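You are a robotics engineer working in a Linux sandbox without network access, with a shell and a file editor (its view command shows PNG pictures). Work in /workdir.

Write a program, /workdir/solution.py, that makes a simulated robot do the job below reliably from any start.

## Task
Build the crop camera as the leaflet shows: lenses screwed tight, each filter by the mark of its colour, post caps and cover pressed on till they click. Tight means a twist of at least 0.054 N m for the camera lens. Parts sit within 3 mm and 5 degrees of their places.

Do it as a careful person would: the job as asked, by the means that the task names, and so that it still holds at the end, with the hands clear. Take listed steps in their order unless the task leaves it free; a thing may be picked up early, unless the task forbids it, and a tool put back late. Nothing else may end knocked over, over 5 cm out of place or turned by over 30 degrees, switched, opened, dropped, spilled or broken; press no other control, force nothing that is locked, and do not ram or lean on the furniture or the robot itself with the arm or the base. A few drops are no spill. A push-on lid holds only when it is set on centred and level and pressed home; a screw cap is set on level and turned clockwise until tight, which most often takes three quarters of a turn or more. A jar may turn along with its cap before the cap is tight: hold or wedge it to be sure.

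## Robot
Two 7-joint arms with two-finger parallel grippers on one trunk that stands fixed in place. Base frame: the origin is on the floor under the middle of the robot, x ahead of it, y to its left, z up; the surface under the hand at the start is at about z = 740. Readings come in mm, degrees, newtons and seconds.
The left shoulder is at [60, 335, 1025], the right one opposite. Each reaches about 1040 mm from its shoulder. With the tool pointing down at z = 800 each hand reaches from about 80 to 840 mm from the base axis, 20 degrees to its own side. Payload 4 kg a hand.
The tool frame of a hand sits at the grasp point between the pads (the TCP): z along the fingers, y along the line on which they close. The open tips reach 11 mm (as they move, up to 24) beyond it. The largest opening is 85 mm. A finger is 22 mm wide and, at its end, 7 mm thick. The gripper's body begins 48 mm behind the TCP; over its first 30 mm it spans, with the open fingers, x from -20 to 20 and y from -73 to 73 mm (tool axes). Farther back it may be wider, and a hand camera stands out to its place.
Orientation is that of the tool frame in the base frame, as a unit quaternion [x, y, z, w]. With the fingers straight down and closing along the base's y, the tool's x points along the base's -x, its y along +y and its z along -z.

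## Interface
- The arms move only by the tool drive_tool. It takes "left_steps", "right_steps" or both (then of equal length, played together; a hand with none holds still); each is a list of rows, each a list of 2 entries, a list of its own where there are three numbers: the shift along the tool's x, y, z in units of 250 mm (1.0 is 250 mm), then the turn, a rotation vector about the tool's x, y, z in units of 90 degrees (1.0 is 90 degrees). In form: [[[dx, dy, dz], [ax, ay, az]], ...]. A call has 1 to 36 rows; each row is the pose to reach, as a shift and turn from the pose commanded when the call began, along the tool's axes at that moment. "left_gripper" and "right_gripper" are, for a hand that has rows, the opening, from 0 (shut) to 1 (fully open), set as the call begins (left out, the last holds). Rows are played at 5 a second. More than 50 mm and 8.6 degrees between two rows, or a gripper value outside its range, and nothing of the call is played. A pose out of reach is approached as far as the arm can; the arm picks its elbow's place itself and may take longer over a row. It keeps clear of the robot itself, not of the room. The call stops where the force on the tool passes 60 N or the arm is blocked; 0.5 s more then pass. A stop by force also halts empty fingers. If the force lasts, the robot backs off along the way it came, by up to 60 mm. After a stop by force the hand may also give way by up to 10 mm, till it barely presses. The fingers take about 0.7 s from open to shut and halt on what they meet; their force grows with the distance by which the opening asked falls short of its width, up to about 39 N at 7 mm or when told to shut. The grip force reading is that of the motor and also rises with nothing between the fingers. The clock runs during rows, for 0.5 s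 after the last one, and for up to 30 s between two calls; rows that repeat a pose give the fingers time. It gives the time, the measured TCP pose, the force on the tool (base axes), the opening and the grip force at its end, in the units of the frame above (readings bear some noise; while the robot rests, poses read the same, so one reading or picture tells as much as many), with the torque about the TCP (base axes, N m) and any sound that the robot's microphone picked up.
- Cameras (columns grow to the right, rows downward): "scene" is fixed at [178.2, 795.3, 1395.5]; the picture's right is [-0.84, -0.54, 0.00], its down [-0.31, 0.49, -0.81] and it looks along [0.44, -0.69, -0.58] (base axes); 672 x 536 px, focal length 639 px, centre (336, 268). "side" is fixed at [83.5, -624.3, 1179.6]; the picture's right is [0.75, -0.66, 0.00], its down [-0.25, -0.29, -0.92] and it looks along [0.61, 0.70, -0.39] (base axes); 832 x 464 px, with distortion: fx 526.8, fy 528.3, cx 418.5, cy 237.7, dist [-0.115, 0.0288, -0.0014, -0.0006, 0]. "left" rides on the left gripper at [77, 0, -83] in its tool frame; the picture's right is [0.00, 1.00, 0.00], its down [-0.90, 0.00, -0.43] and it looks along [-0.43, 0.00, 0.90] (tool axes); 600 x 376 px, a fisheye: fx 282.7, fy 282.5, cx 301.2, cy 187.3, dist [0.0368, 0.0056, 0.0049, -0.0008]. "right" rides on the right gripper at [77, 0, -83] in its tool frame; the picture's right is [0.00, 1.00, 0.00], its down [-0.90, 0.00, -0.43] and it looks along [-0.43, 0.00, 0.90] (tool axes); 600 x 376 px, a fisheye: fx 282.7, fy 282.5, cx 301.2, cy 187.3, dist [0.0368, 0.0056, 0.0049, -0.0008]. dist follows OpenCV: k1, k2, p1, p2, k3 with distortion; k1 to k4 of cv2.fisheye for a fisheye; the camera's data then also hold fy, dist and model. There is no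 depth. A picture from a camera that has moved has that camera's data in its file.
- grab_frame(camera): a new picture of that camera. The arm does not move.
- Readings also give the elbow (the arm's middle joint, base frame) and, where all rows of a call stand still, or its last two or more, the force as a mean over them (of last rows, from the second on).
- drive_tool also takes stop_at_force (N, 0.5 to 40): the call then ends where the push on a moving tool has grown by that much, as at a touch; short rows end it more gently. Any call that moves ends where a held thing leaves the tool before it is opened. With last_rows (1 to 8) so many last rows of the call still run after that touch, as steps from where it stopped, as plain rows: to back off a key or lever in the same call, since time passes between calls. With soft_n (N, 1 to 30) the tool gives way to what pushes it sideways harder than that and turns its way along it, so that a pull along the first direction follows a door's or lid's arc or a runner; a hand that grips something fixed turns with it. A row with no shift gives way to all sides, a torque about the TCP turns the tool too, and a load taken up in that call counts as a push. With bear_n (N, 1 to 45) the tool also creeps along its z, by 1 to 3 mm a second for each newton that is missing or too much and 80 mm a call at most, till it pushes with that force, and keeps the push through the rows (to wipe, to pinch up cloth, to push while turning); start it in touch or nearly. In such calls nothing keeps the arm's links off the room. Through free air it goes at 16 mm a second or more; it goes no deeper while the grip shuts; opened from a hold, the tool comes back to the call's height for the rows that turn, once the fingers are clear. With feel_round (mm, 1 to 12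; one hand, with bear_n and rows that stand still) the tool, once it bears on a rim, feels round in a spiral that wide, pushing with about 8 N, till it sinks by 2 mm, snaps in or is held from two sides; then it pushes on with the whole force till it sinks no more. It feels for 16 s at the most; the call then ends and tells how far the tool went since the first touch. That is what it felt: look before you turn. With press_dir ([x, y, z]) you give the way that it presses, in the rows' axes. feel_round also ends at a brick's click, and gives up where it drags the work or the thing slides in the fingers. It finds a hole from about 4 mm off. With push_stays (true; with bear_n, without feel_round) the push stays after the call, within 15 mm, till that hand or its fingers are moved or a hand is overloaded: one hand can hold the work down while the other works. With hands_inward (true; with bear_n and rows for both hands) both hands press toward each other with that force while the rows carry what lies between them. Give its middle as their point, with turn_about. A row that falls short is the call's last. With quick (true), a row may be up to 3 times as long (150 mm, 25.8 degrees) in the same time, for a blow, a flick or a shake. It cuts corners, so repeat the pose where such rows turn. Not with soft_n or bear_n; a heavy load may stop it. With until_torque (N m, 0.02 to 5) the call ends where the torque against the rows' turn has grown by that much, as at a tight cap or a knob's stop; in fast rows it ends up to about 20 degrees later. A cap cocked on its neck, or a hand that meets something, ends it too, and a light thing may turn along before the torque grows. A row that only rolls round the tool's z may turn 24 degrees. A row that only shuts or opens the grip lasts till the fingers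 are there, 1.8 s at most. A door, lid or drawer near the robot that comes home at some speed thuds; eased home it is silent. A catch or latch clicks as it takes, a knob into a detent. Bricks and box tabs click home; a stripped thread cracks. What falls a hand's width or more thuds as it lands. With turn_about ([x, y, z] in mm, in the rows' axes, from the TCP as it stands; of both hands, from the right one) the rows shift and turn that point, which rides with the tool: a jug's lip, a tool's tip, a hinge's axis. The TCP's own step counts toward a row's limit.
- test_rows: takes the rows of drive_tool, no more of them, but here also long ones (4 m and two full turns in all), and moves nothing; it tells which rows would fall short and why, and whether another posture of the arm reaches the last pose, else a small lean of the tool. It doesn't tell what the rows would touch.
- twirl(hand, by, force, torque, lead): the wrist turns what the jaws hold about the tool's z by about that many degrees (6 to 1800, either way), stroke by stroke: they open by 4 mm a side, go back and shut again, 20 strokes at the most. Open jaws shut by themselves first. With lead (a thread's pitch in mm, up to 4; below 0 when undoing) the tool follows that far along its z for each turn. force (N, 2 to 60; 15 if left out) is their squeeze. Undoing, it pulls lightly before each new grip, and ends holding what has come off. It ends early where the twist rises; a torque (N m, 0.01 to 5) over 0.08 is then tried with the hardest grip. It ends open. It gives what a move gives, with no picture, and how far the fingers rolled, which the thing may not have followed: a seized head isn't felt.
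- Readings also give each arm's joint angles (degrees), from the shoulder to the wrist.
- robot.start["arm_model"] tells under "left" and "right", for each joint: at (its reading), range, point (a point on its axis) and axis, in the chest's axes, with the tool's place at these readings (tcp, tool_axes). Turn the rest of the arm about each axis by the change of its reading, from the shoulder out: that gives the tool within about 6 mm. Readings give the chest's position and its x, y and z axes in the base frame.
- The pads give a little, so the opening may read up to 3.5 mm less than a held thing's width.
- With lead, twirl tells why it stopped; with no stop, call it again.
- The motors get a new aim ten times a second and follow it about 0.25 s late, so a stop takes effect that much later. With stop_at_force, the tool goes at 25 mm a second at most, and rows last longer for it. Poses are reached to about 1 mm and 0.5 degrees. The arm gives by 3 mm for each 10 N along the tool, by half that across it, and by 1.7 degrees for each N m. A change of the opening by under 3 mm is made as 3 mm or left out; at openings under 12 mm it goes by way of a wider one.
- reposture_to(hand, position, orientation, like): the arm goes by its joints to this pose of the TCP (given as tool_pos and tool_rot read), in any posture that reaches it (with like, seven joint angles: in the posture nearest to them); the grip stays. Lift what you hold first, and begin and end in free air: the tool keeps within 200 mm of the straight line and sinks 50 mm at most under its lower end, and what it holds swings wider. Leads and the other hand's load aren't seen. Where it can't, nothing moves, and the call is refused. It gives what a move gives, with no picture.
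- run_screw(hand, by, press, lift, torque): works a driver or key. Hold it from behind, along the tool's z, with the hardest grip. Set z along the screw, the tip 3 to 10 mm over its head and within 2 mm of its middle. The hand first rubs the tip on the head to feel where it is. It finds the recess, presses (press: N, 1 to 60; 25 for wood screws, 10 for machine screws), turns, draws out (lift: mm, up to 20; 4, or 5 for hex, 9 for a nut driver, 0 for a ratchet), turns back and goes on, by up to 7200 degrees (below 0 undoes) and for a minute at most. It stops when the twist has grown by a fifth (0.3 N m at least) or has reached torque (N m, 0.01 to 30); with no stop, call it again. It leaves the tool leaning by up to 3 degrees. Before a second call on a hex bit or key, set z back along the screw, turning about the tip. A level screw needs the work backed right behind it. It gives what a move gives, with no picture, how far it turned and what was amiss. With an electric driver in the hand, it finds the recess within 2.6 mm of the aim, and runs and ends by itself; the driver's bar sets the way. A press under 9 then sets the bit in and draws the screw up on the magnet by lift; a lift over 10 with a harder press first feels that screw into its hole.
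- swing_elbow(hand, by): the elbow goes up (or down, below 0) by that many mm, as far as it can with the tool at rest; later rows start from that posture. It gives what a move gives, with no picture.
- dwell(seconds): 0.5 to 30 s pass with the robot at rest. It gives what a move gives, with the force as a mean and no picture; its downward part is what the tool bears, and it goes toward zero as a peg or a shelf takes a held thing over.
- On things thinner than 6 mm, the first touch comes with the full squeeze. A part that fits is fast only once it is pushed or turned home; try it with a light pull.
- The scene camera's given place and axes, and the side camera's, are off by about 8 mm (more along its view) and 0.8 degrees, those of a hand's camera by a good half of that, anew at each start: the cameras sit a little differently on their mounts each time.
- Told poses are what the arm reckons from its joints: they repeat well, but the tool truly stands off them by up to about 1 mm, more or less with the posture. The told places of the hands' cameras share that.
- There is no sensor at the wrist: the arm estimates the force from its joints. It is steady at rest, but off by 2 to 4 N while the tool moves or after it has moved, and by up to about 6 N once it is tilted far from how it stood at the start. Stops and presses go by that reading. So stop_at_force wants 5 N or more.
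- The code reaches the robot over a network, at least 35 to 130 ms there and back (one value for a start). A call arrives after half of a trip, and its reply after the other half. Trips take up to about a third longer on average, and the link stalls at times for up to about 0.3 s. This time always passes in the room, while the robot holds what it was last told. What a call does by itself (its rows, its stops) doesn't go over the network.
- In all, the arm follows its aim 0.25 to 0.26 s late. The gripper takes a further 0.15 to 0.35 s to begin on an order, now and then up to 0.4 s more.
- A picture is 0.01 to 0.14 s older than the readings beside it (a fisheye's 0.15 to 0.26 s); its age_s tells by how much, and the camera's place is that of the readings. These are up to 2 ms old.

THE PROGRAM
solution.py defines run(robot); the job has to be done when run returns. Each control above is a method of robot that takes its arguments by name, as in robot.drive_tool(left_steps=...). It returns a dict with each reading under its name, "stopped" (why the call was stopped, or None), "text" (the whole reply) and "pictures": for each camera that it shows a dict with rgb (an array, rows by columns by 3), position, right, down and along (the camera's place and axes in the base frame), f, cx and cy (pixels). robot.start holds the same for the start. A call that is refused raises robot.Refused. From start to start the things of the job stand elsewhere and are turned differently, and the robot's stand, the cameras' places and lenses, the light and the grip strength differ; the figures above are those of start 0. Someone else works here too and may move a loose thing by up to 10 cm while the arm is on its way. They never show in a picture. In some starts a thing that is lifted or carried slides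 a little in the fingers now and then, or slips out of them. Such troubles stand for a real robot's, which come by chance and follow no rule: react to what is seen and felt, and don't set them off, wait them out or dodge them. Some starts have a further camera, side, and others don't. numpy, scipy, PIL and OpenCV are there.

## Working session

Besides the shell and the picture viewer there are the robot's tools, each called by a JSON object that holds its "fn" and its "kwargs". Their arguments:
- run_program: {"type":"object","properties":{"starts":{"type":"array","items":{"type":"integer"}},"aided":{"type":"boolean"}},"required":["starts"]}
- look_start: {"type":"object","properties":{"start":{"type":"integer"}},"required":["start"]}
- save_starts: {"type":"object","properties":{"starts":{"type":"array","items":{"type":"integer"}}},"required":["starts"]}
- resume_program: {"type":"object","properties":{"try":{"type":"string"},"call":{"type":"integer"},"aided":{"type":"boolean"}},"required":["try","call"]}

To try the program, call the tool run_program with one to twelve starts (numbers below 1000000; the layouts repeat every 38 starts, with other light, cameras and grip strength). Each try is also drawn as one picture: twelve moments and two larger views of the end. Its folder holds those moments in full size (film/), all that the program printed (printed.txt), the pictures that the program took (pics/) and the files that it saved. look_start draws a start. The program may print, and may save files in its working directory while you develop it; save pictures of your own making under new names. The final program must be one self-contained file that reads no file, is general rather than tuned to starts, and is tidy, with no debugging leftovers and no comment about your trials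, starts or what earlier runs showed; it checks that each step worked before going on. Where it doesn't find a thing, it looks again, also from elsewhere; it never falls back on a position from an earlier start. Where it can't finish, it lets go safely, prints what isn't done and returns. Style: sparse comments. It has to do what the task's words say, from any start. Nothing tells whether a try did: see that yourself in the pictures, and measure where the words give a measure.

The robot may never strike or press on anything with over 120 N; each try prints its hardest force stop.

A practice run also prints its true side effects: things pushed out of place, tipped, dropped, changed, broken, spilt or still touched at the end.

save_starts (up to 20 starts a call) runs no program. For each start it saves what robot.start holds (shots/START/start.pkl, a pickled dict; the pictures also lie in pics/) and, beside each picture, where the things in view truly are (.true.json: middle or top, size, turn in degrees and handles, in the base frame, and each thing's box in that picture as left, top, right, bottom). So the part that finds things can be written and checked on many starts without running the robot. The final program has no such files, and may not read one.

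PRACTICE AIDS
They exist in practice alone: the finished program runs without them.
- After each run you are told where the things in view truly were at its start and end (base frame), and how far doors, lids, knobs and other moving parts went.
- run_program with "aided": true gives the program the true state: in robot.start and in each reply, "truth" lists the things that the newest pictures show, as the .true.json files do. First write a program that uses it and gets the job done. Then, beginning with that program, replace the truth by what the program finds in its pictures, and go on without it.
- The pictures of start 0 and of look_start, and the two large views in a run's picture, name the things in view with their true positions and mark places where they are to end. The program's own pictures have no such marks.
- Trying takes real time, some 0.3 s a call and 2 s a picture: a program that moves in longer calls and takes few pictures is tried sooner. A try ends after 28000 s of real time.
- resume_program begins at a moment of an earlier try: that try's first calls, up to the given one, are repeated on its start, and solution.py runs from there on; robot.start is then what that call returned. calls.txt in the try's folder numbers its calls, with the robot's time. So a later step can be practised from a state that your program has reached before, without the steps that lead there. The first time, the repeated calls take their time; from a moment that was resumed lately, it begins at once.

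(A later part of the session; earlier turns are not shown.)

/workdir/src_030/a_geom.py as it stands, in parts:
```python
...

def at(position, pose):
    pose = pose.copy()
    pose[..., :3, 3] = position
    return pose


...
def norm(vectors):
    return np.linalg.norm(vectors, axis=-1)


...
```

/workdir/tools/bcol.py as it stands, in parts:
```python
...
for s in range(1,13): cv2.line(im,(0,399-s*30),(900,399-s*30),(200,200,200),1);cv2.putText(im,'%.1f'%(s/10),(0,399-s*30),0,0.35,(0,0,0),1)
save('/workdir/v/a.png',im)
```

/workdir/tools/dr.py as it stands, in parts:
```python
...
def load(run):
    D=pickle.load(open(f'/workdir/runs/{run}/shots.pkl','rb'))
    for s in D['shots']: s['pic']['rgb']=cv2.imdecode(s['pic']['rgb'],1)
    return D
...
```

{"fn": "run_program", "kwargs": {"starts": [3000,3001,3002,3003,3004,3005,3006,3007,3008,3009,3010,3011]}}

```text
start 3000: the program ran to its end; ended at 944 s after 515 calls; force stops 0; side effects: none; picture: runs/030_start3000/film.png
truly, at the start (base frame, mm): four-sensor board middle [562.0, 301.0, 755.0], turned 179.0 degrees; lens mount middle [676.0, 436.0, 749.0], turned -157.0 degrees; band filter middle [387.0, -132.0, 746.0], turned 7.0 degrees; band filter middle [554.0, -65.0, 746.0], turned 106.0 degrees; band filter middle [478.0, -288.0, 746.0], turned 14.0 degrees; band filter middle [478.0, -135.0, 746.0], turned -141.0 degrees; camera lens middle [609.0, -64.0, 749.0], turned 112.0 degrees; camera lens middle [610.0, -152.0, 754.0], turned -90.0 degrees; camera lens middle [610.0, -197.0, 754.0], turned -90.0 degrees; camera lens middle [714.0, -285.0, 749.0], turned -166.0 degrees; post cap middle [404.0, 174.0, 747.0], turned 166.0 degrees; post cap middle [401.0,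 -63.0, 747.0], turned 8.0 degrees; camera cover middle [715.0, -144.0, 762.0], turned 91.0 degrees; camera back middle [610.0, 100.0, 767.0], turned -90.0 degrees
truly, at the end (base frame, mm): four-sensor board middle [610.0, 100.0, 770.0], turned -90.0 degrees; lens mount middle [609.0, 99.0, 772.0], turned -90.0 degrees; band filter middle [610.0, 156.0, 791.0], turned 57.0 degrees; band filter middle [609.0, 118.0, 791.0], turned 128.0 degrees; band filter middle [609.0, 80.0, 791.0], turned 45.0 degrees; band filter middle [610.0, 42.0, 791.0], turned -131.0 degrees; camera lens middle [609.0, 42.0, 782.0], turned -63.0 degrees; camera lens middle [609.0, 118.0, 782.0], turned -68.0 degrees; camera lens middle [609.0, 156.0, 782.0], turned -59.0 degrees; camera lens middle [609.0, 80.0, 782.0], turned -146.0 degrees; post cap middle [610.0, 186.0, 784.0], turned 178.0 degrees; post cap middle [610.0, 14.0, 784.0], turned 7.0 degrees; camera cover middle [610.0, 100.0, 779.0], turned 90.0 degrees

start 3001: the program ran to its end; ended at 944 s after 498 calls; force stops 0; side effects: none; picture: runs/030_start3001/film.png
truly, at the start (base frame, mm): four-sensor board middle [600.0, 199.0, 748.0], turned -3.0 degrees; lens mount middle [817.0, 215.0, 752.0], turned -127.0 degrees; band filter middle [597.0, -388.0, 746.0], turned -41.0 degrees; band filter middle [482.0, -148.0, 746.0], turned -16.0 degrees; band filter middle [662.0, -427.0, 746.0], turned 19.0 degrees; band filter middle [510.0, -197.0, 746.0], turned -168.0 degrees; camera lens middle [617.0, -254.0, 749.0], turned -25.0 degrees; camera lens middle [710.0, -302.0, 754.0], turned -90.0 degrees; camera lens middle [743.0, -339.0, 749.0], turned -124.0 degrees; camera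 lens middle [710.0, -392.0, 754.0], turned -90.0 degrees; post cap middle [620.0, -123.0, 747.0], turned -114.0 degrees; post cap middle [574.0, -125.0, 747.0], turned -13.0 degrees; camera cover middle [884.0, -274.0, 762.0], turned -124.0 degrees; camera back middle [710.0, -50.0, 767.0], turned -90.0 degrees
truly, at the end (base frame, mm): four-sensor board middle [710.0, -50.0, 770.0], turned -90.0 degrees; lens mount middle [710.0, -50.0, 772.0], turned 90.0 degrees; band filter middle [710.0, 7.0, 791.0], turned -8.0 degrees; band filter middle [710.0, -31.0, 791.0], turned -85.0 degrees; band filter middle [710.0, -69.0, 791.0], turned 67.0 degrees; band filter middle [711.0, -108.0, 791.0], turned -178.0 degrees; camera lens middle [710.0, -69.0, 782.0], turned -155.0 degrees; camera lens middle [710.0, -31.0, 782.0], turned -61.0 degrees; camera lens middle [710.0, -107.0, 782.0], turned -78.0 degrees; camera lens middle [710.0, 7.0, 782.0], turned 22.0 degrees; post cap middle [710.0, -136.0, 784.0], turned -114.0 degrees; post cap middle [710.0, 36.0, 784.0], turned 6.0 degrees; camera cover middle [710.0, -50.0, 779.0], turned -90.0 degrees

start 3002: the program ran to its end; ended at 873 s after 491 calls; force stops 0; side effects: none; picture: runs/030_start3002/film.png
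truly, at the start (base frame, mm): four-sensor board middle [489.0, 300.0, 745.0], turned -79.0 degrees; lens mount middle [703.0, 432.0, 751.0], turned -140.0 degrees; band filter middle [383.0, -147.0, 746.0], turned -127.0 degrees; band filter middle [513.0, 54.0, 746.0], turned 7.0 degrees; band filter middle [413.0, -228.0, 746.0], turned -161.0 degrees; band filter middle [468.0, -50.0, 746.0], turned -84.0 degrees; camera lens middle [616.0, 3.0, 751.0], turned -66.0 degrees; camera lens middle [659.0, -113.0, 749.0], turned -122.0 degrees; camera lens middle [610.0, -148.0, 754.0], turned -90.0 degrees; camera lens middle [534.0, -74.0, 749.0], turned -120.0 degrees; post cap middle [536.0, 161.0, 747.0], turned 108.0 degrees; post cap middle [468.0, 145.0, 747.0], turned 137.0 degrees; camera cover middle [836.0, -173.0, 762.0], turned 107.0 degrees; camera back middle [610.0, 150.0, 767.0], turned -90.0 degrees
truly, at the end (base frame, mm): four-sensor board middle [611.0, 149.0, 770.0], turned -90.0 degrees; lens mount middle [611.0, 149.0, 772.0], turned -90.0 degrees; band filter middle [611.0, 206.0, 791.0], turned -46.0 degrees; band filter middle [611.0, 168.0, 791.0], turned 66.0 degrees; band filter middle [611.0, 130.0, 791.0], turned 129.0 degrees; band filter middle [611.0, 93.0, 791.0], turned -77.0 degrees; camera lens middle [611.0, 130.0, 782.0], turned 76.0 degrees; camera lens middle [611.0, 92.0, 782.0], turned -30.0 degrees; camera lens middle [611.0, 206.0, 782.0], turned -68.0 degrees; camera lens middle [611.0, 168.0, 782.0], turned -139.0 degrees; post cap middle [610.0, 63.0, 784.0], turned 109.0 degrees; post cap middle [610.0, 235.0, 784.0], turned 148.0 degrees; camera cover middle [610.0, 149.0, 779.0], turned 90.0 degrees

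start 3003: the program ran to its end; ended at 956 s after 503 calls; force stops 0; side effects: none; picture: runs/030_start3003/film.png
truly, at the start (base frame, mm): four-sensor board middle [566.0, 236.0, 752.0], turned 39.0 degrees; lens mount middle [787.0, 60.0, 745.0], turned -107.0 degrees; band filter middle [456.0, -357.0, 746.0], turned 86.0 degrees; band filter middle [538.0, -95.0, 746.0], turned 142.0 degrees; band filter middle [562.0, -366.0, 746.0], turned -99.0 degrees; band filter middle [551.0, -241.0, 746.0], turned -155.0 degrees; camera lens middle [716.0, -199.0, 749.0], turned 91.0 degrees; camera lens middle [608.0, -248.0, 749.0], turned 150.0 degrees; camera lens middle [719.0, -387.0, 749.0], turned -27.0 degrees; camera lens middle [786.0, -413.0, 749.0], turned 65.0 degrees; post cap middle [431.0, -91.0, 747.0], turned -55.0 degrees; post cap middle [574.0, -181.0, 747.0], turned -103.0 degrees; camera cover middle [788.0, -213.0, 762.0], turned -84.0 degrees; camera back middle [660.0, -50.0, 767.0], turned -90.0 degrees
truly, at the end (base frame, mm): four-sensor board middle [661.0, -51.0, 770.0], turned -90.0 degrees; lens mount middle [660.0, -51.0, 772.0], turned -90.0 degrees; band filter middle [661.0, 7.0, 791.0], turned 118.0 degrees; band filter middle [661.0, -32.0, 791.0], turned 174.0 degrees; band filter middle [661.0, -70.0, 791.0], turned -69.0 degrees; band filter middle [660.0, -107.0, 791.0], turned -135.0 degrees; camera lens middle [660.0, -108.0, 782.0], turned -90.0 degrees; camera lens middle [660.0, -32.0, 782.0], turned -121.0 degrees; camera lens middle [660.0, -70.0, 782.0], turned -80.0 degrees; camera lens middle [660.0, 6.0, 782.0], turned -87.0 degrees; post cap middle [660.0, 36.0, 784.0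], turned -56.0 degrees; post cap middle [660.0, -136.0, 784.0], turned -104.0 degrees; camera cover middle [660.0, -50.0, 779.0], turned -90.0 degrees

start 3004: the program ran to its end; ended at 965 s after 512 calls; force stops 0; side effects: none; picture: runs/030_start3004/film.png
truly, at the start (base frame, mm): four-sensor board middle [343.0, 200.0, 745.0], turned 80.0 degrees; lens mount middle [617.0, 264.0, 757.0], turned -84.0 degrees; band filter middle [397.0, -328.0, 746.0], turned 171.0 degrees; band filter middle [532.0, -170.0, 746.0], turned 112.0 degrees; band filter middle [506.0, -292.0, 746.0], turned 19.0 degrees; band filter middle [491.0, -232.0, 746.0], turned -49.0 degrees; camera lens middle [671.0, -169.0, 749.0], turned -175.0 degrees; camera lens middle [578.0, -221.0, 749.0], turned 106.0 degrees; camera lens middle [528.0, -338.0, 749.0], turned -39.0 degrees; camera lens middle [651.0, -411.0, 749.0], turned 132.0 degrees; post cap middle [375.0, -52.0, 747.0], turned 83.0 degrees; post cap middle [528.0, -41.0, 747.0], turned -143.0 degrees; camera cover middle [747.0, -329.0, 762.0], turned -71.0 degrees; camera back middle [610.0, 0.0, 767.0], turned -90.0 degrees
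truly, at the end (base frame, mm): four-sensor board middle [610.0, -1.0, 770.0], turned -90.0 degrees; lens mount middle [611.0, -1.0, 772.0], turned -90.0 degrees; band filter middle [610.0, 57.0, 791.0], turned 102.0 degrees; band filter middle [611.0, 18.0, 791.0], turned 123.0 degrees; band filter middle [611.0, -19.0, 791.0], turned 67.0 degrees; band filter middle [611.0, -58.0, 791.0], turned -39.0 degrees; camera lens middle [611.0, 18.0, 782.0], turned 66.0 degrees; camera lens middle [611.0, -58.0, 782.0], turned -56.0 degrees; camera lens middle [611.0, -20.0, 782.0], turned 91.0 degrees; camera lens middle [610.0, 56.0, 782.0], turned -98.0 degrees; post cap middle [610.0, -86.0, 784.0], turned 63.0 degrees; post cap middle [610.0, 86.0, 784.0], turned -132.0 degrees; camera cover middle [610.0, 0.0, 779.0], turned -90.0 degrees

start 3005: the program ran to its end; ended at 968 s after 501 calls; force stops 0; side effects: none; picture: runs/030_start3005/film.png
truly, at the start (base frame, mm): four-sensor board middle [593.0, 277.0, 754.0], turned -4.0 degrees; lens mount middle [813.0, 282.0, 751.0], turned -131.0 degrees; band filter middle [631.0, -317.0, 746.0], turned 84.0 degrees; band filter middle [600.0, -138.0, 746.0], turned 99.0 degrees; band filter middle [632.0, -399.0, 746.0], turned -80.0 degrees; band filter middle [613.0, -212.0, 746.0], turned 150.0 degrees; camera lens middle [607.0, 13.0, 749.0], turned 169.0 degrees; camera lens middle [710.0, -202.0, 754.0], turned -90.0 degrees; camera lens middle [710.0, -247.0, 754.0], turned -90.0 degrees; camera lens middle [697.0, -339.0, 749.0], turned 35.0 degrees; post cap middle [577.0, 135.0, 747.0], turned -92.0 degrees; post cap middle [570.0, 83.0, 747.0], turned -8.0 degrees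; camera cover middle [782.0, -237.0, 762.0], turned -96.0 degrees; camera back middle [710.0, 50.0, 767.0], turned -90.0 degrees
truly, at the end (base frame, mm): four-sensor board middle [711.0, 50.0, 770.0], turned -90.0 degrees; lens mount middle [711.0, 50.0, 772.0], turned -90.0 degrees; band filter middle [711.0, 107.0, 791.0], turned -88.0 degrees; band filter middle [711.0, 69.0, 791.0], turned -71.0 degrees; band filter middle [711.0, 31.0, 791.0], turned 34.0 degrees; band filter middle [711.0, -7.0, 791.0], turned -60.0 degrees; camera lens middle [711.0, 31.0, 782.0], turned -147.0 degrees; camera lens middle [711.0, 69.0, 782.0], turned -71.0 degrees; camera lens middle [711.0, 107.0, 782.0], turned -18.0 degrees; camera lens middle [711.0, -7.0, 782.0], turned -88.0 degrees; post cap middle [710.0, -36.0, 784.0], turned -79.0 degrees; post cap middle [710.0, 136.0, 784.0], turned 4.0 degrees; camera cover middle [710.0, 50.0, 779.0], turned -90.0 degrees

start 3006: the program ran to its end; ended at 1047 s after 564 calls; force stops 0; side effects: none; picture: runs/030_start3006/film.png
truly, at the start (base frame, mm): four-sensor board middle [777.0, 133.0, 745.0], turned 81.0 degrees; lens mount middle [491.0, 132.0, 745.0], turned 129.0 degrees; band filter middle [512.0, -319.0, 746.0], turned -63.0 degrees; band filter middle [499.0, -162.0, 746.0], turned -77.0 degrees; band filter middle [674.0, -521.0, 746.0], turned -130.0 degrees; band filter middle [491.0, -211.0, 746.0], turned -87.0 degrees; camera lens middle [693.0, -285.0, 749.0], turned -159.0 degrees; camera lens middle [627.0, -339.0, 749.0], turned -9.0 degrees; camera lens middle [626.0, -380.0, 749.0], turned 145.0 degrees; camera lens middle [755.0, -507.0, 749.0],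 turned 157.0 degrees; post cap middle [539.0, -95.0, 747.0], turned -117.0 degrees; post cap middle [561.0, -137.0, 747.0], turned -71.0 degrees; camera cover middle [900.0, -358.0, 762.0], turned -3.0 degrees; camera back middle [660.0, -50.0, 767.0], turned -90.0 degrees
truly, at the end (base frame, mm): four-sensor board middle [660.0, -50.0, 770.0], turned -90.0 degrees; lens mount middle [660.0, -51.0, 772.0], turned 90.0 degrees; band filter middle [661.0, 6.0, 791.0], turned -33.0 degrees; band filter middle [661.0, -31.0, 791.0], turned -57.0 degrees; band filter middle [660.0, -69.0, 791.0], turned -59.0 degrees; band filter middle [660.0, -108.0, 791.0], turned -77.0 degrees; camera lens middle [660.0, -70.0, 782.0], turned 169.0 degrees; camera lens middle [661.0, 6.0, 782.0], turned 79.0 degrees; camera lens middle [660.0, -108.0, 782.0], turned -85.0 degrees; camera lens middle [660.0, -32.0, 782.0], turned -169.0 degrees; post cap middle [660.0, -136.0, 784.0], turned -126.0 degrees; post cap middle [660.0, 36.0, 784.0], turned -50.0 degrees; camera cover middle [660.0, -50.0, 779.0], turned 90.0 degrees

start 3007: the program ran to its end; ended at 956 s after 506 calls; force stops 0; side effects: none; picture: runs/030_start3007/film.png
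truly, at the start (base frame, mm): four-sensor board middle [418.0, 247.0, 745.0], turned 89.0 degrees; lens mount middle [695.0, 321.0, 757.0], turned 135.0 degrees; band filter middle [601.0, -237.0, 746.0], turned -105.0 degrees; band filter middle [584.0, 19.0, 746.0], turned 146.0 degrees; band filter middle [417.0, -214.0, 746.0], turned -77.0 degrees; band filter middle [474.0, -109.0, 746.0], turned 162.0 degrees; camera lens middle [491.0, -11.0, 749.0], turned 103.0 degrees; camera lens middle [544.0, -38.0, 749.0], turned 101.0 degrees; camera lens middle [660.0, -198.0, 754.0], turned -90.0 degrees; camera lens middle [734.0, -222.0, 749.0], turned 177.0 degrees; post cap middle [521.0, 147.0, 747.0], turned 144.0 degrees; post cap middle [480.0, 38.0, 747.0], turned -170.0 degrees; camera cover middle [881.0, -154.0, 762.0], turned 56.0 degrees; camera back middle [660.0, 100.0, 767.0], turned -90.0 degrees
truly, at the end (base frame, mm): four-sensor board middle [660.0, 99.0, 770.0], turned -90.0 degrees; lens mount middle [660.0, 99.0, 772.0], turned 90.0 degrees; band filter middle [660.0, 155.0, 791.0], turned -115.0 degrees; band filter middle [660.0, 118.0, 791.0], turned -162.0 degrees; band filter middle [660.0, 80.0, 791.0], turned -146.0 degrees; band filter middle [661.0, 41.0, 791.0], turned 172.0 degrees; camera lens middle [660.0, 80.0, 782.0], turned -148.0 degrees; camera lens middle [660.0, 118.0, 782.0], turned -87.0 degrees; camera lens middle [660.0, 156.0, 782.0], turned 61.0 degrees; camera lens middle [660.0, 42.0, 782.0], turned -76.0 degrees; post cap middle [660.0, 13.0, 784.0], turned 134.0 degrees; post cap middle [660.0, 185.0, 784.0], turned -149.0 degrees; camera cover middle [660.0, 99.0, 779.0], turned 90.0 degrees

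start 3008: the program ran to its end; ended at 941 s after 490 calls; force stops 0; side effects: none; picture: runs/030_start3008/film.png
truly, at the start (base frame, mm): four-sensor board middle [773.0, 282.0, 745.0], turned -83.0 degrees; lens mount middle [398.0, 331.0, 745.0], turned -30.0 degrees; band filter middle [428.0, -178.0, 746.0], turned 129.0 degrees; band filter middle [486.0, 12.0, 746.0], turned 136.0 degrees; band filter middle [428.0, -236.0, 746.0], turned -49.0 degrees; band filter middle [584.0, -32.0, 746.0], turned -76.0 degrees; camera lens middle [660.0, -107.0, 754.0], turned -90.0 degrees; camera lens middle [660.0, -152.0, 754.0], turned -90.0 degrees; camera lens middle [625.0, -169.0, 749.0], turned -115.0 degrees; camera lens middle [613.0, -286.0, 749.0], turned 103.0 degrees; post cap middle [579.0, 88.0, 747.0], turned 145.0 degrees; post cap middle [530.0, -6.0, 747.0], turned -83.0 degrees; camera cover middle [783.0, -128.0, 762.0], turned -111.0 degrees; camera back middle [660.0, 100.0, 767.0], turned -90.0 degrees
truly, at the end (base frame, mm): four-sensor board middle [660.0, 100.0, 770.0], turned -90.0 degrees; lens mount middle [660.0, 100.0, 772.0], turned 90.0 degrees; band filter middle [660.0, 157.0, 791.0], turned 119.0 degrees; band filter middle [660.0, 119.0, 791.0], turned 117.0 degrees; band filter middle [660.0, 81.0, 791.0], turned -173.0 degrees; band filter middle [660.0, 44.0, 791.0], turned -106.0 degrees; camera lens middle [660.0, 157.0, 782.0], turned -88.0 degrees; camera lens middle [660.0, 119.0, 782.0], turned -69.0 degrees; camera lens middle [660.0, 43.0, 782.0], turned -78.0 degrees; camera lens middle [660.0, 81.0, 782.0], turned -89.0 degrees; post cap middle [660.0, 14.0, 784.0], turned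 146.0 degrees; post cap middle [660.0, 186.0, 784.0], turned -62.0 degrees; camera cover middle [660.0, 100.0, 779.0], turned -90.0 degrees

start 3009: the program ran to its end; ended at 980 s after 508 calls; force stops 0; side effects: none; picture: runs/030_start3009/film.png
truly, at the start (base frame, mm): four-sensor board middle [621.0, 281.0, 753.0], turned -167.0 degrees; lens mount middle [779.0, 405.0, 753.0], turned -76.0 degrees; band filter middle [549.0, -129.0, 746.0], turned -114.0 degrees; band filter middle [521.0, -1.0, 746.0], turned 121.0 degrees; band filter middle [440.0, -136.0, 746.0], turned -108.0 degrees; band filter middle [590.0, -53.0, 746.0], turned -164.0 degrees; camera lens middle [630.0, -114.0, 749.0], turned -179.0 degrees; camera lens middle [710.0, -152.0, 754.0], turned -90.0 degrees; camera lens middle [710.0, -197.0, 754.0], turned -90.0 degrees; camera lens middle [705.0, -338.0, 749.0], turned -124.0 degrees; post cap middle [645.0, 195.0, 747.0], turned 162.0 degrees; post cap middle [705.0, -47.0, 747.0], turned 117.0 degrees; camera cover middle [783.0, -138.0, 762.0], turned -82.0 degrees; camera back middle [710.0, 100.0, 767.0], turned -90.0 degrees
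truly, at the end (base frame, mm): four-sensor board middle [709.0, 100.0, 770.0], turned -90.0 degrees; lens mount middle [709.0, 100.0, 772.0], turned -90.0 degrees; band filter middle [709.0, 156.0, 791.0], turned -64.0 degrees; band filter middle [710.0, 119.0, 791.0], turned 142.0 degrees; band filter middle [709.0, 80.0, 791.0], turned -38.0 degrees; band filter middle [709.0, 43.0, 791.0], turned -154.0 degrees; camera lens middle [709.0, 81.0, 782.0], turned 171.0 degrees; camera lens middle [709.0, 157.0, 782.0], turned -87.0 degrees; camera lens middle [709.0, 119.0, 782.0], turned 41.0 degrees; camera lens middle [709.0, 43.0, 782.0], turned -113.0 degrees; post cap middle [710.0, 186.0, 784.0], turned 162.0 degrees; post cap middle [710.0, 14.0, 784.0], turned 125.0 degrees; camera cover middle [710.0, 100.0, 779.0], turned -90.0 degrees

start 3010: the program ran to its end; ended at 936 s after 491 calls; force stops 0; side effects: none; picture: runs/030_start3010/film.png
truly, at the start (base frame, mm): four-sensor board middle [438.0, 42.0, 745.0], turned -81.0 degrees; lens mount middle [644.0, 327.0, 756.0], turned 116.0 degrees; band filter middle [571.0, -210.0, 746.0], turned -65.0 degrees; band filter middle [578.0, -102.0, 746.0], turned 170.0 degrees; band filter middle [519.0, -183.0, 746.0], turned 144.0 degrees; band filter middle [481.0, -116.0, 746.0], turned -71.0 degrees; camera lens middle [558.0, -12.0, 749.0], turned 98.0 degrees; camera lens middle [707.0, -146.0, 749.0], turned 10.0 degrees; camera lens middle [660.0, -198.0, 754.0], turned -90.0 degrees; camera lens middle [812.0, -274.0, 749.0], turned 145.0 degrees; post cap middle [578.0, 178.0, 747.0], turned -132.0 degrees; post cap middle [501.0, -31.0, 747.0], turned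 63.0 degrees; camera cover middle [804.0, -80.0, 762.0], turned 113.0 degrees; camera back middle [660.0, 100.0, 767.0], turned -90.0 degrees
truly, at the end (base frame, mm): four-sensor board middle [660.0, 99.0, 770.0], turned -90.0 degrees; lens mount middle [660.0, 100.0, 772.0], turned 90.0 degrees; band filter middle [659.0, 157.0, 791.0], turned -47.0 degrees; band filter middle [660.0, 120.0, 791.0], turned -169.0 degrees; band filter middle [659.0, 81.0, 791.0], turned 100.0 degrees; band filter middle [660.0, 44.0, 791.0], turned -60.0 degrees; camera lens middle [660.0, 81.0, 782.0], turned -147.0 degrees; camera lens middle [660.0, 119.0, 782.0], turned 91.0 degrees; camera lens middle [660.0, 157.0, 782.0], turned -78.0 degrees; camera lens middle [660.0, 43.0, 782.0], turned -101.0 degrees; post cap middle [660.0, 186.0, 784.0], turned -131.0 degrees; post cap middle [660.0, 14.0, 784.0], turned 72.0 degrees; camera cover middle [660.0, 100.0, 779.0], turned 90.0 degrees

start 3011: the program ran to its end; ended at 904 s after 489 calls; force stops 0; side effects: none; picture: runs/030_start3011/film.png
truly, at the start (base frame, mm): four-sensor board middle [446.0, 24.0, 745.0], turned -102.0 degrees; lens mount middle [452.0, 293.0, 747.0], turned 154.0 degrees; band filter middle [418.0, -216.0, 746.0], turned 172.0 degrees; band filter middle [483.0, -182.0, 746.0], turned -112.0 degrees; band filter middle [392.0, -306.0, 746.0], turned -163.0 degrees; band filter middle [323.0, -194.0, 746.0], turned -2.0 degrees; camera lens middle [574.0, -212.0, 749.0], turned 134.0 degrees; camera lens middle [551.0, -158.0, 749.0], turned -67.0 degrees; camera lens middle [610.0, -297.0, 754.0], turned -90.0 degrees; camera lens middle [618.0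, -431.0, 749.0], turned -72.0 degrees; post cap middle [546.0, -92.0, 747.0], turned -146.0 degrees; post cap middle [378.0, -103.0, 747.0], turned 82.0 degrees; camera cover middle [770.0, -317.0, 762.0], turned 131.0 degrees; camera back middle [610.0, 0.0, 767.0], turned -90.0 degrees; camera leaflet middle [830.0, 150.0, 873.0], turned -96.0 degrees
truly, at the end (base frame, mm): four-sensor board middle [610.0, 0.0, 770.0], turned -90.0 degrees; lens mount middle [609.0, 1.0, 772.0], turned -90.0 degrees; band filter middle [610.0, 58.0, 791.0], turned -141.0 degrees; band filter middle [609.0, 20.0, 791.0], turned -81.0 degrees; band filter middle [610.0, -18.0, 791.0], turned -121.0 degrees; band filter middle [609.0, -56.0, 791.0], turned 32.0 degrees; camera lens middle [609.0, -56.0, 782.0], turned -117.0 degrees; camera lens middle [609.0, -18.0, 782.0], turned -88.0 degrees; camera lens middle [609.0, 58.0, 782.0], turned -8.0 degrees; camera lens middle [609.0, 20.0, 782.0], turned -59.0 degrees; post cap middle [610.0, -86.0, 784.0], turned -147.0 degrees; post cap middle [610.0, 86.0, 784.0], turned 110.0 degrees; camera cover middle [610.0, 0.0, 779.0], turned 90.0 degrees
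```

```bash
cd /workdir; md5sum solution.py; ls runs/030_start3000 | head; wc -c runs/030_*/printed.txt | tail -13 | awk '{printf "%s ",$1}'; echo; sed -n '1,3p;180,184p' runs/030_start3000/calls.txt | cut -c1-200; for d in runs/030_*; do echo "$(basename $d) left_tool=$(grep -c 'left the tool' $d/calls.txt) rose=$(grep -c 'rose to' $d/calls.txt) twirl=$(grep -c twirl $d/calls.txt) snap=$(grep -c 'snap\|click' $d/calls.txt) thud=$(grep -c 'thud\|crack' $d/calls.txt) pics=$(ls $d/pics | wc -l)"; done; ls runs/030_start3000/pics | tail -5; ls runs/030_start3000/film
```

```text
76467d1a680a59130821de219e1b28a1  solution.py
calls.txt
film
film.png
pics
printed.txt
solution.py
0 0 0 0 0 0 0 0 0 0 0 0 0 
1 2.0 s drive_tool
2 2.0 s grab_frame
3 5.5 s drive_tool
180 328.2 s twirl
181 329.0 s drive_tool
182 333.2 s drive_tool
183 336.6 s drive_tool
184 336.6 s grab_frame
030_start3000 left_tool=0 rose=0 twirl=4 snap=0 thud=0 pics=218
030_start3001 left_tool=0 rose=0 twirl=4 snap=0 thud=0 pics=216
030_start3002 left_tool=0 rose=0 twirl=4 snap=0 thud=0 pics=222
030_start3003 left_tool=0 rose=0 twirl=5 snap=0 thud=0 pics=212
030_start3004 left_tool=0 rose=0 twirl=4 snap=0 thud=0 pics=220
030_start3005 left_tool=0 rose=0 twirl=5 snap=0 thud=0 pics=208
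030_start3006 left_tool=0 rose=0 twirl=4 snap=0 thud=0 pics=244
030_start3007 left_tool=0 rose=0 twirl=4 snap=0 thud=0 pics=218
030_start3008 left_tool=0 rose=0 twirl=4 snap=0 thud=0 pics=210
030_start3009 left_tool=0 rose=0 twirl=4 snap=0 thud=0 pics=216
030_start3010 left_tool=0 rose=0 twirl=4 snap=0 thud=0 pics=208
030_start3011 left_tool=0 rose=0 twirl=4 snap=0 thud=0 pics=212
547_right.png
549_right.json
549_right.png
555_right.json
555_right.png
00_0s.png
01_29s.png
02_92s.png
03_116s.png
04_147s.png
05_210s.png
06_268s.png
07_390s.png
08_493s.png
09_622s.png
10_861s.png
11_944s.png
```

```bash
cd /workdir && cat > tools/sheet.py <<'EOF'
import sys,glob,json,os,numpy as np,cv2
def tile(ims,cols):
    h,w=ims[0].shape[:2];W=np.zeros((h*((len(ims)+cols-1)//cols),w*cols,3),np.uint8)
    for k,i in enumerate(ims): W[k//cols*h:k//cols*h+h,k%cols*w:k%cols*w+w]=i
    return W
A,B=[],[]
for d in sorted(glob.glob('/workdir/runs/%s_*'%sys.argv[1])):
    fs=[f for f in sorted(glob.glob(d+'/pics/*.json')) if not os.path.basename(f).startswith('000')]
    J=[json.load(open(f)) for f in fs];P=np.array([j['position'] for j in J])
    name=d[-4:];ev=[k for k in range(13,len(fs)) if P[k,2]>965 and P[k-1,2]<=965]
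    print(name,[(os.path.basename(fs[k])[:3],P[k].round().tolist()) for k in ev])
    for k in ev:
        for m in (k-1,k):
            im=cv2.resize(cv2.imread(fs[m][:-4]+'png'),(400,250));cv2.putText(im,name+' '+os.path.basename(fs[m])[:3],(4,16),0,.55,(0,255,255),2);B.append(im)
    best=None
    for f in fs[-22:]:
        im=cv2.imread(f[:-4]+'png');h=cv2.cvtColor(im,cv2.COLOR_BGR2HSV)
        ms=[(h[...,0]>a)&(h[...,0]<b)&(h[...,1]>130)&(h[...,2]>50) for a,b in((55,85),(125,150),(20,32))]
        if min(m.sum() for m in ms)>60:
            cs=np.array([np.median(np.argwhere(m),0) for m in ms]);s=min(m.sum() for m in ms)
            if best is None or s>best[0]: best=s,im,cs,f
    _,im,cs,f=best;c=(cs[0]+cs[2])/2;r=max(np.linalg.norm(cs[0]-cs[2])*.85,60)
    im=cv2.resize(cv2.getRectSubPix(im,(int(2*r),int(2*r)),(float(c[1]),float(c[0]))),(320,320),interpolation=cv2.INTER_CUBIC)
    cv2.putText(im,name+' '+os.path.basename(f)[:3],(4,16),0,.55,(0,255,255),2);A.append(im)
cv2.imwrite('/workdir/v/a.png',tile(A,4))
if B: cv2.imwrite('/workdir/v/b.png',tile(B,4))
EOF
python3 tools/sheet.py 030
```

```text
3000 []
3001 [('425', [593.0, -387.0, 988.0]), ('539', [699.0, -52.0, 973.0])]
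3002 [('348', [490.0, 231.0, 1060.0]), ('521', [531.0, 223.0, 972.0])]
3003 []
3004 [('528', [631.0, -145.0, 982.0])]
3005 [('531', [640.0, 88.0, 967.0])]
3006 [('100', [488.0, 136.0, 980.0]), ('597', [591.0, -38.0, 967.0])]
3007 [('521', [711.0, -83.0, 971.0]), ('536', [591.0, 110.0, 967.0])]
3008 []
3009 []
3010 [('522', [591.0, 117.0, 972.0])]
3011 []
```

View /workdir/v/a.png

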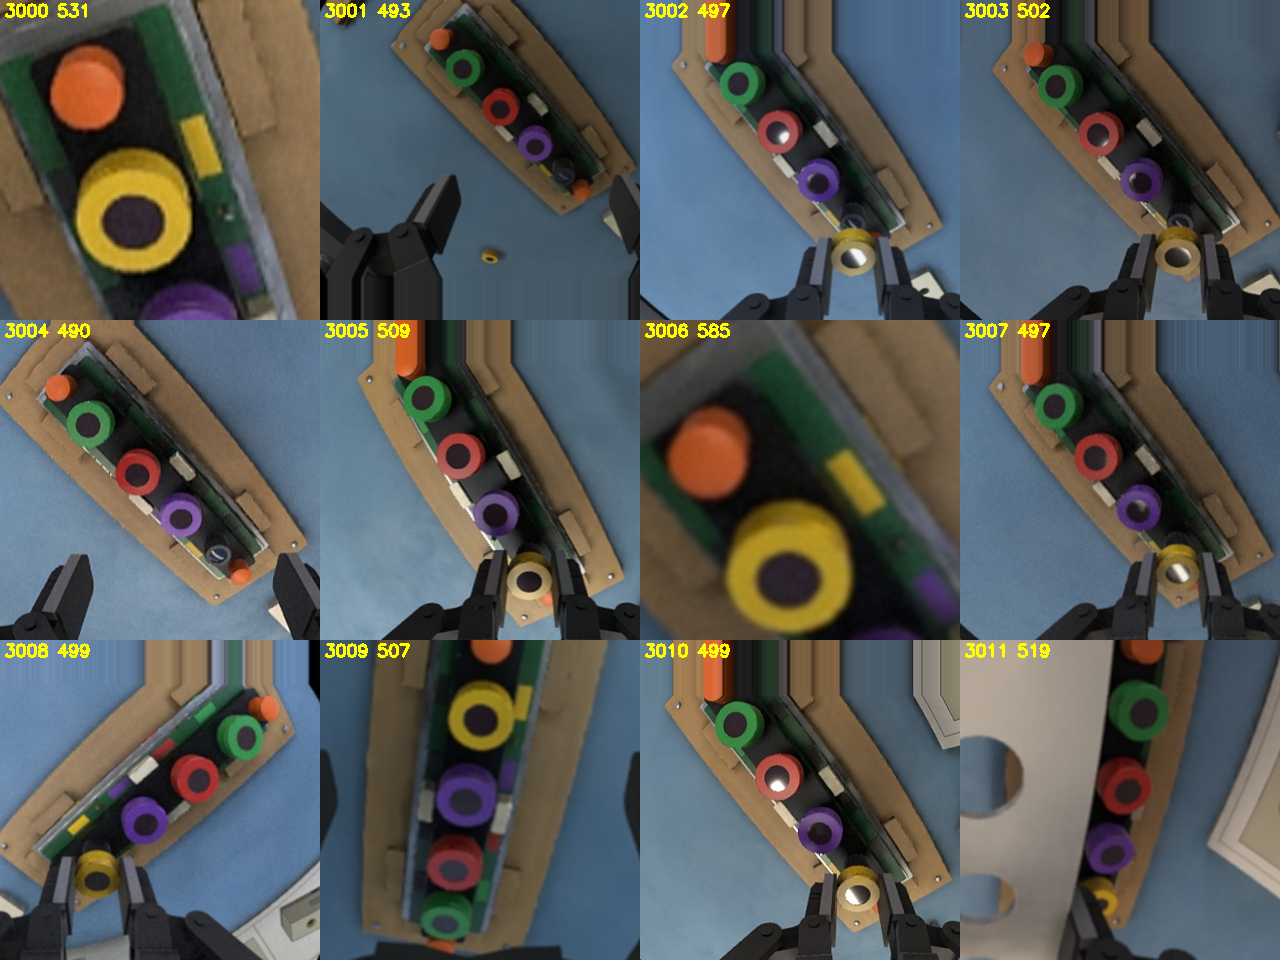

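View /workdir/v/b.png

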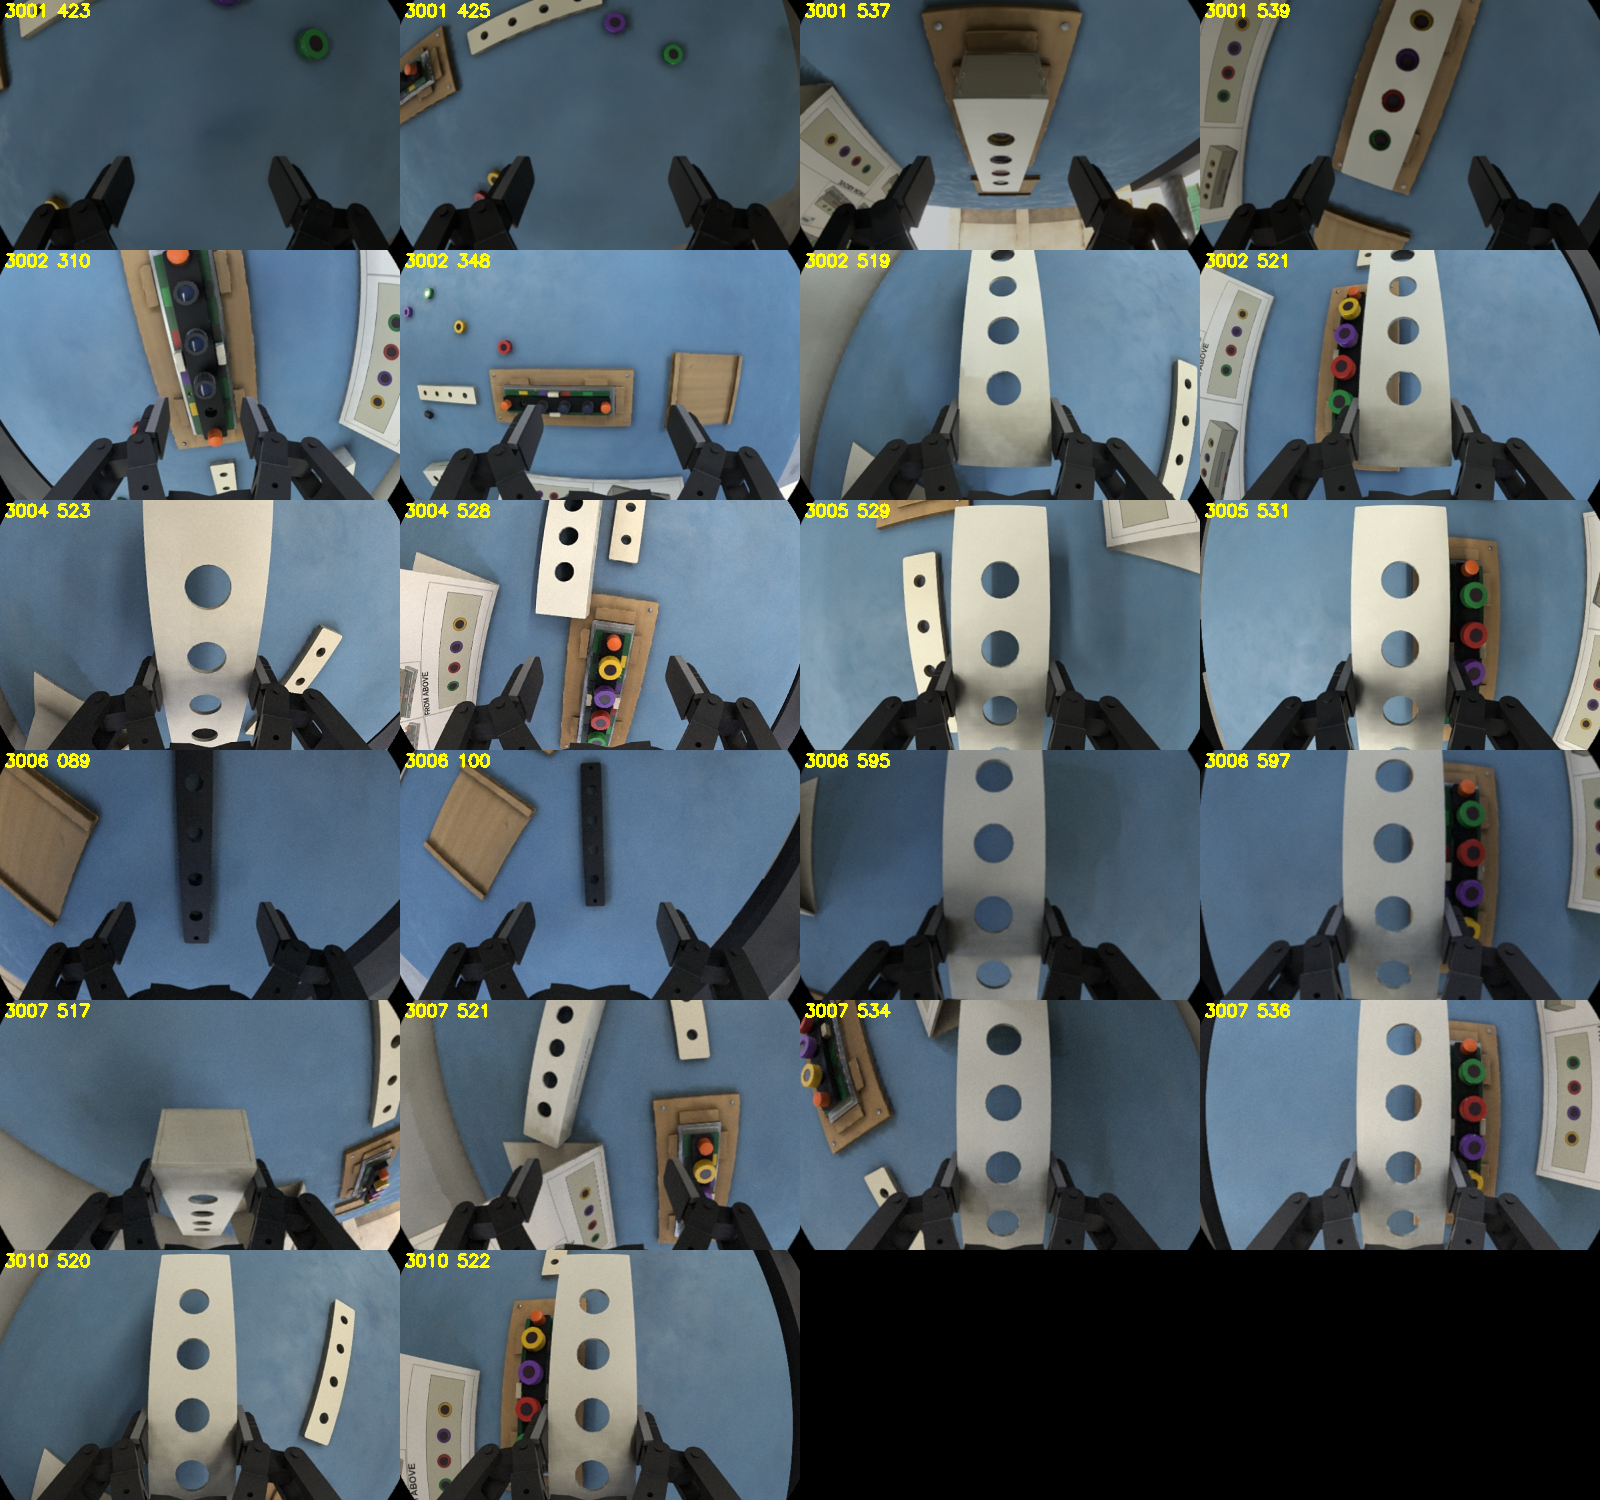

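```bash
cd /workdir && python3 - <<'EOF'
import glob,os
for s,a,b in((3004,523,528),(3006,89,100),(3007,517,521)):
    d=f'runs/030_start{s}'
    n=[int(os.path.basename(f)[:3]) for f in sorted(glob.glob(d+'/pics/*.png')) if not os.path.basename(f).startswith('000')]
    L=[l.split() for l in open(d+'/calls.txt')];g=[i for i,l in enumerate(L) if l[-1]=='grab_frame']
    print(s,len(n),len(g),' '.join('%s:%s'%(l[1],l[-1][:5]) for l in L[g[n.index(a)]:g[n.index(b)]+1]))
EOF
cmp solution.py runs/030_start3011/solution.py && echo same file
```

```text
3004 106 106 892.8:grab_ 894.8:drive 896.0:drive 897.4:drive 899.2:drive 899.3:grab_
3006 118 118 153.3:grab_ 155.3:drive 156.3:drive 158.4:drive 159.6:drive 161.4:drive 162.5:drive 163.9:drive 165.8:drive 165.8:grab_
3007 105 105 884.9:grab_ 886.6:drive 887.6:drive 889.5:drive 889.6:grab_
same file
```

View /workdir/runs/030_start3007/film.png

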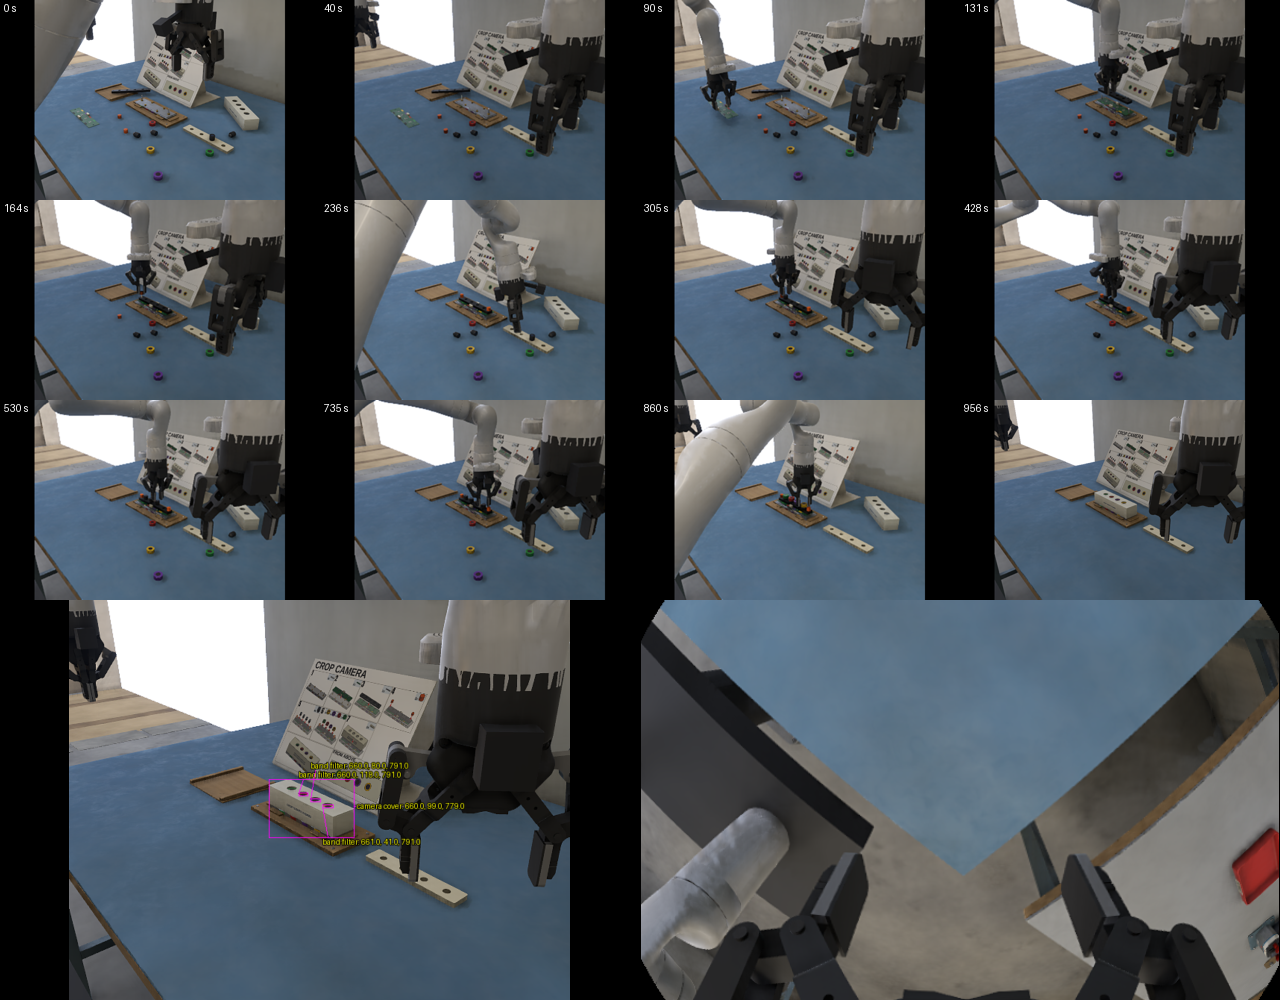

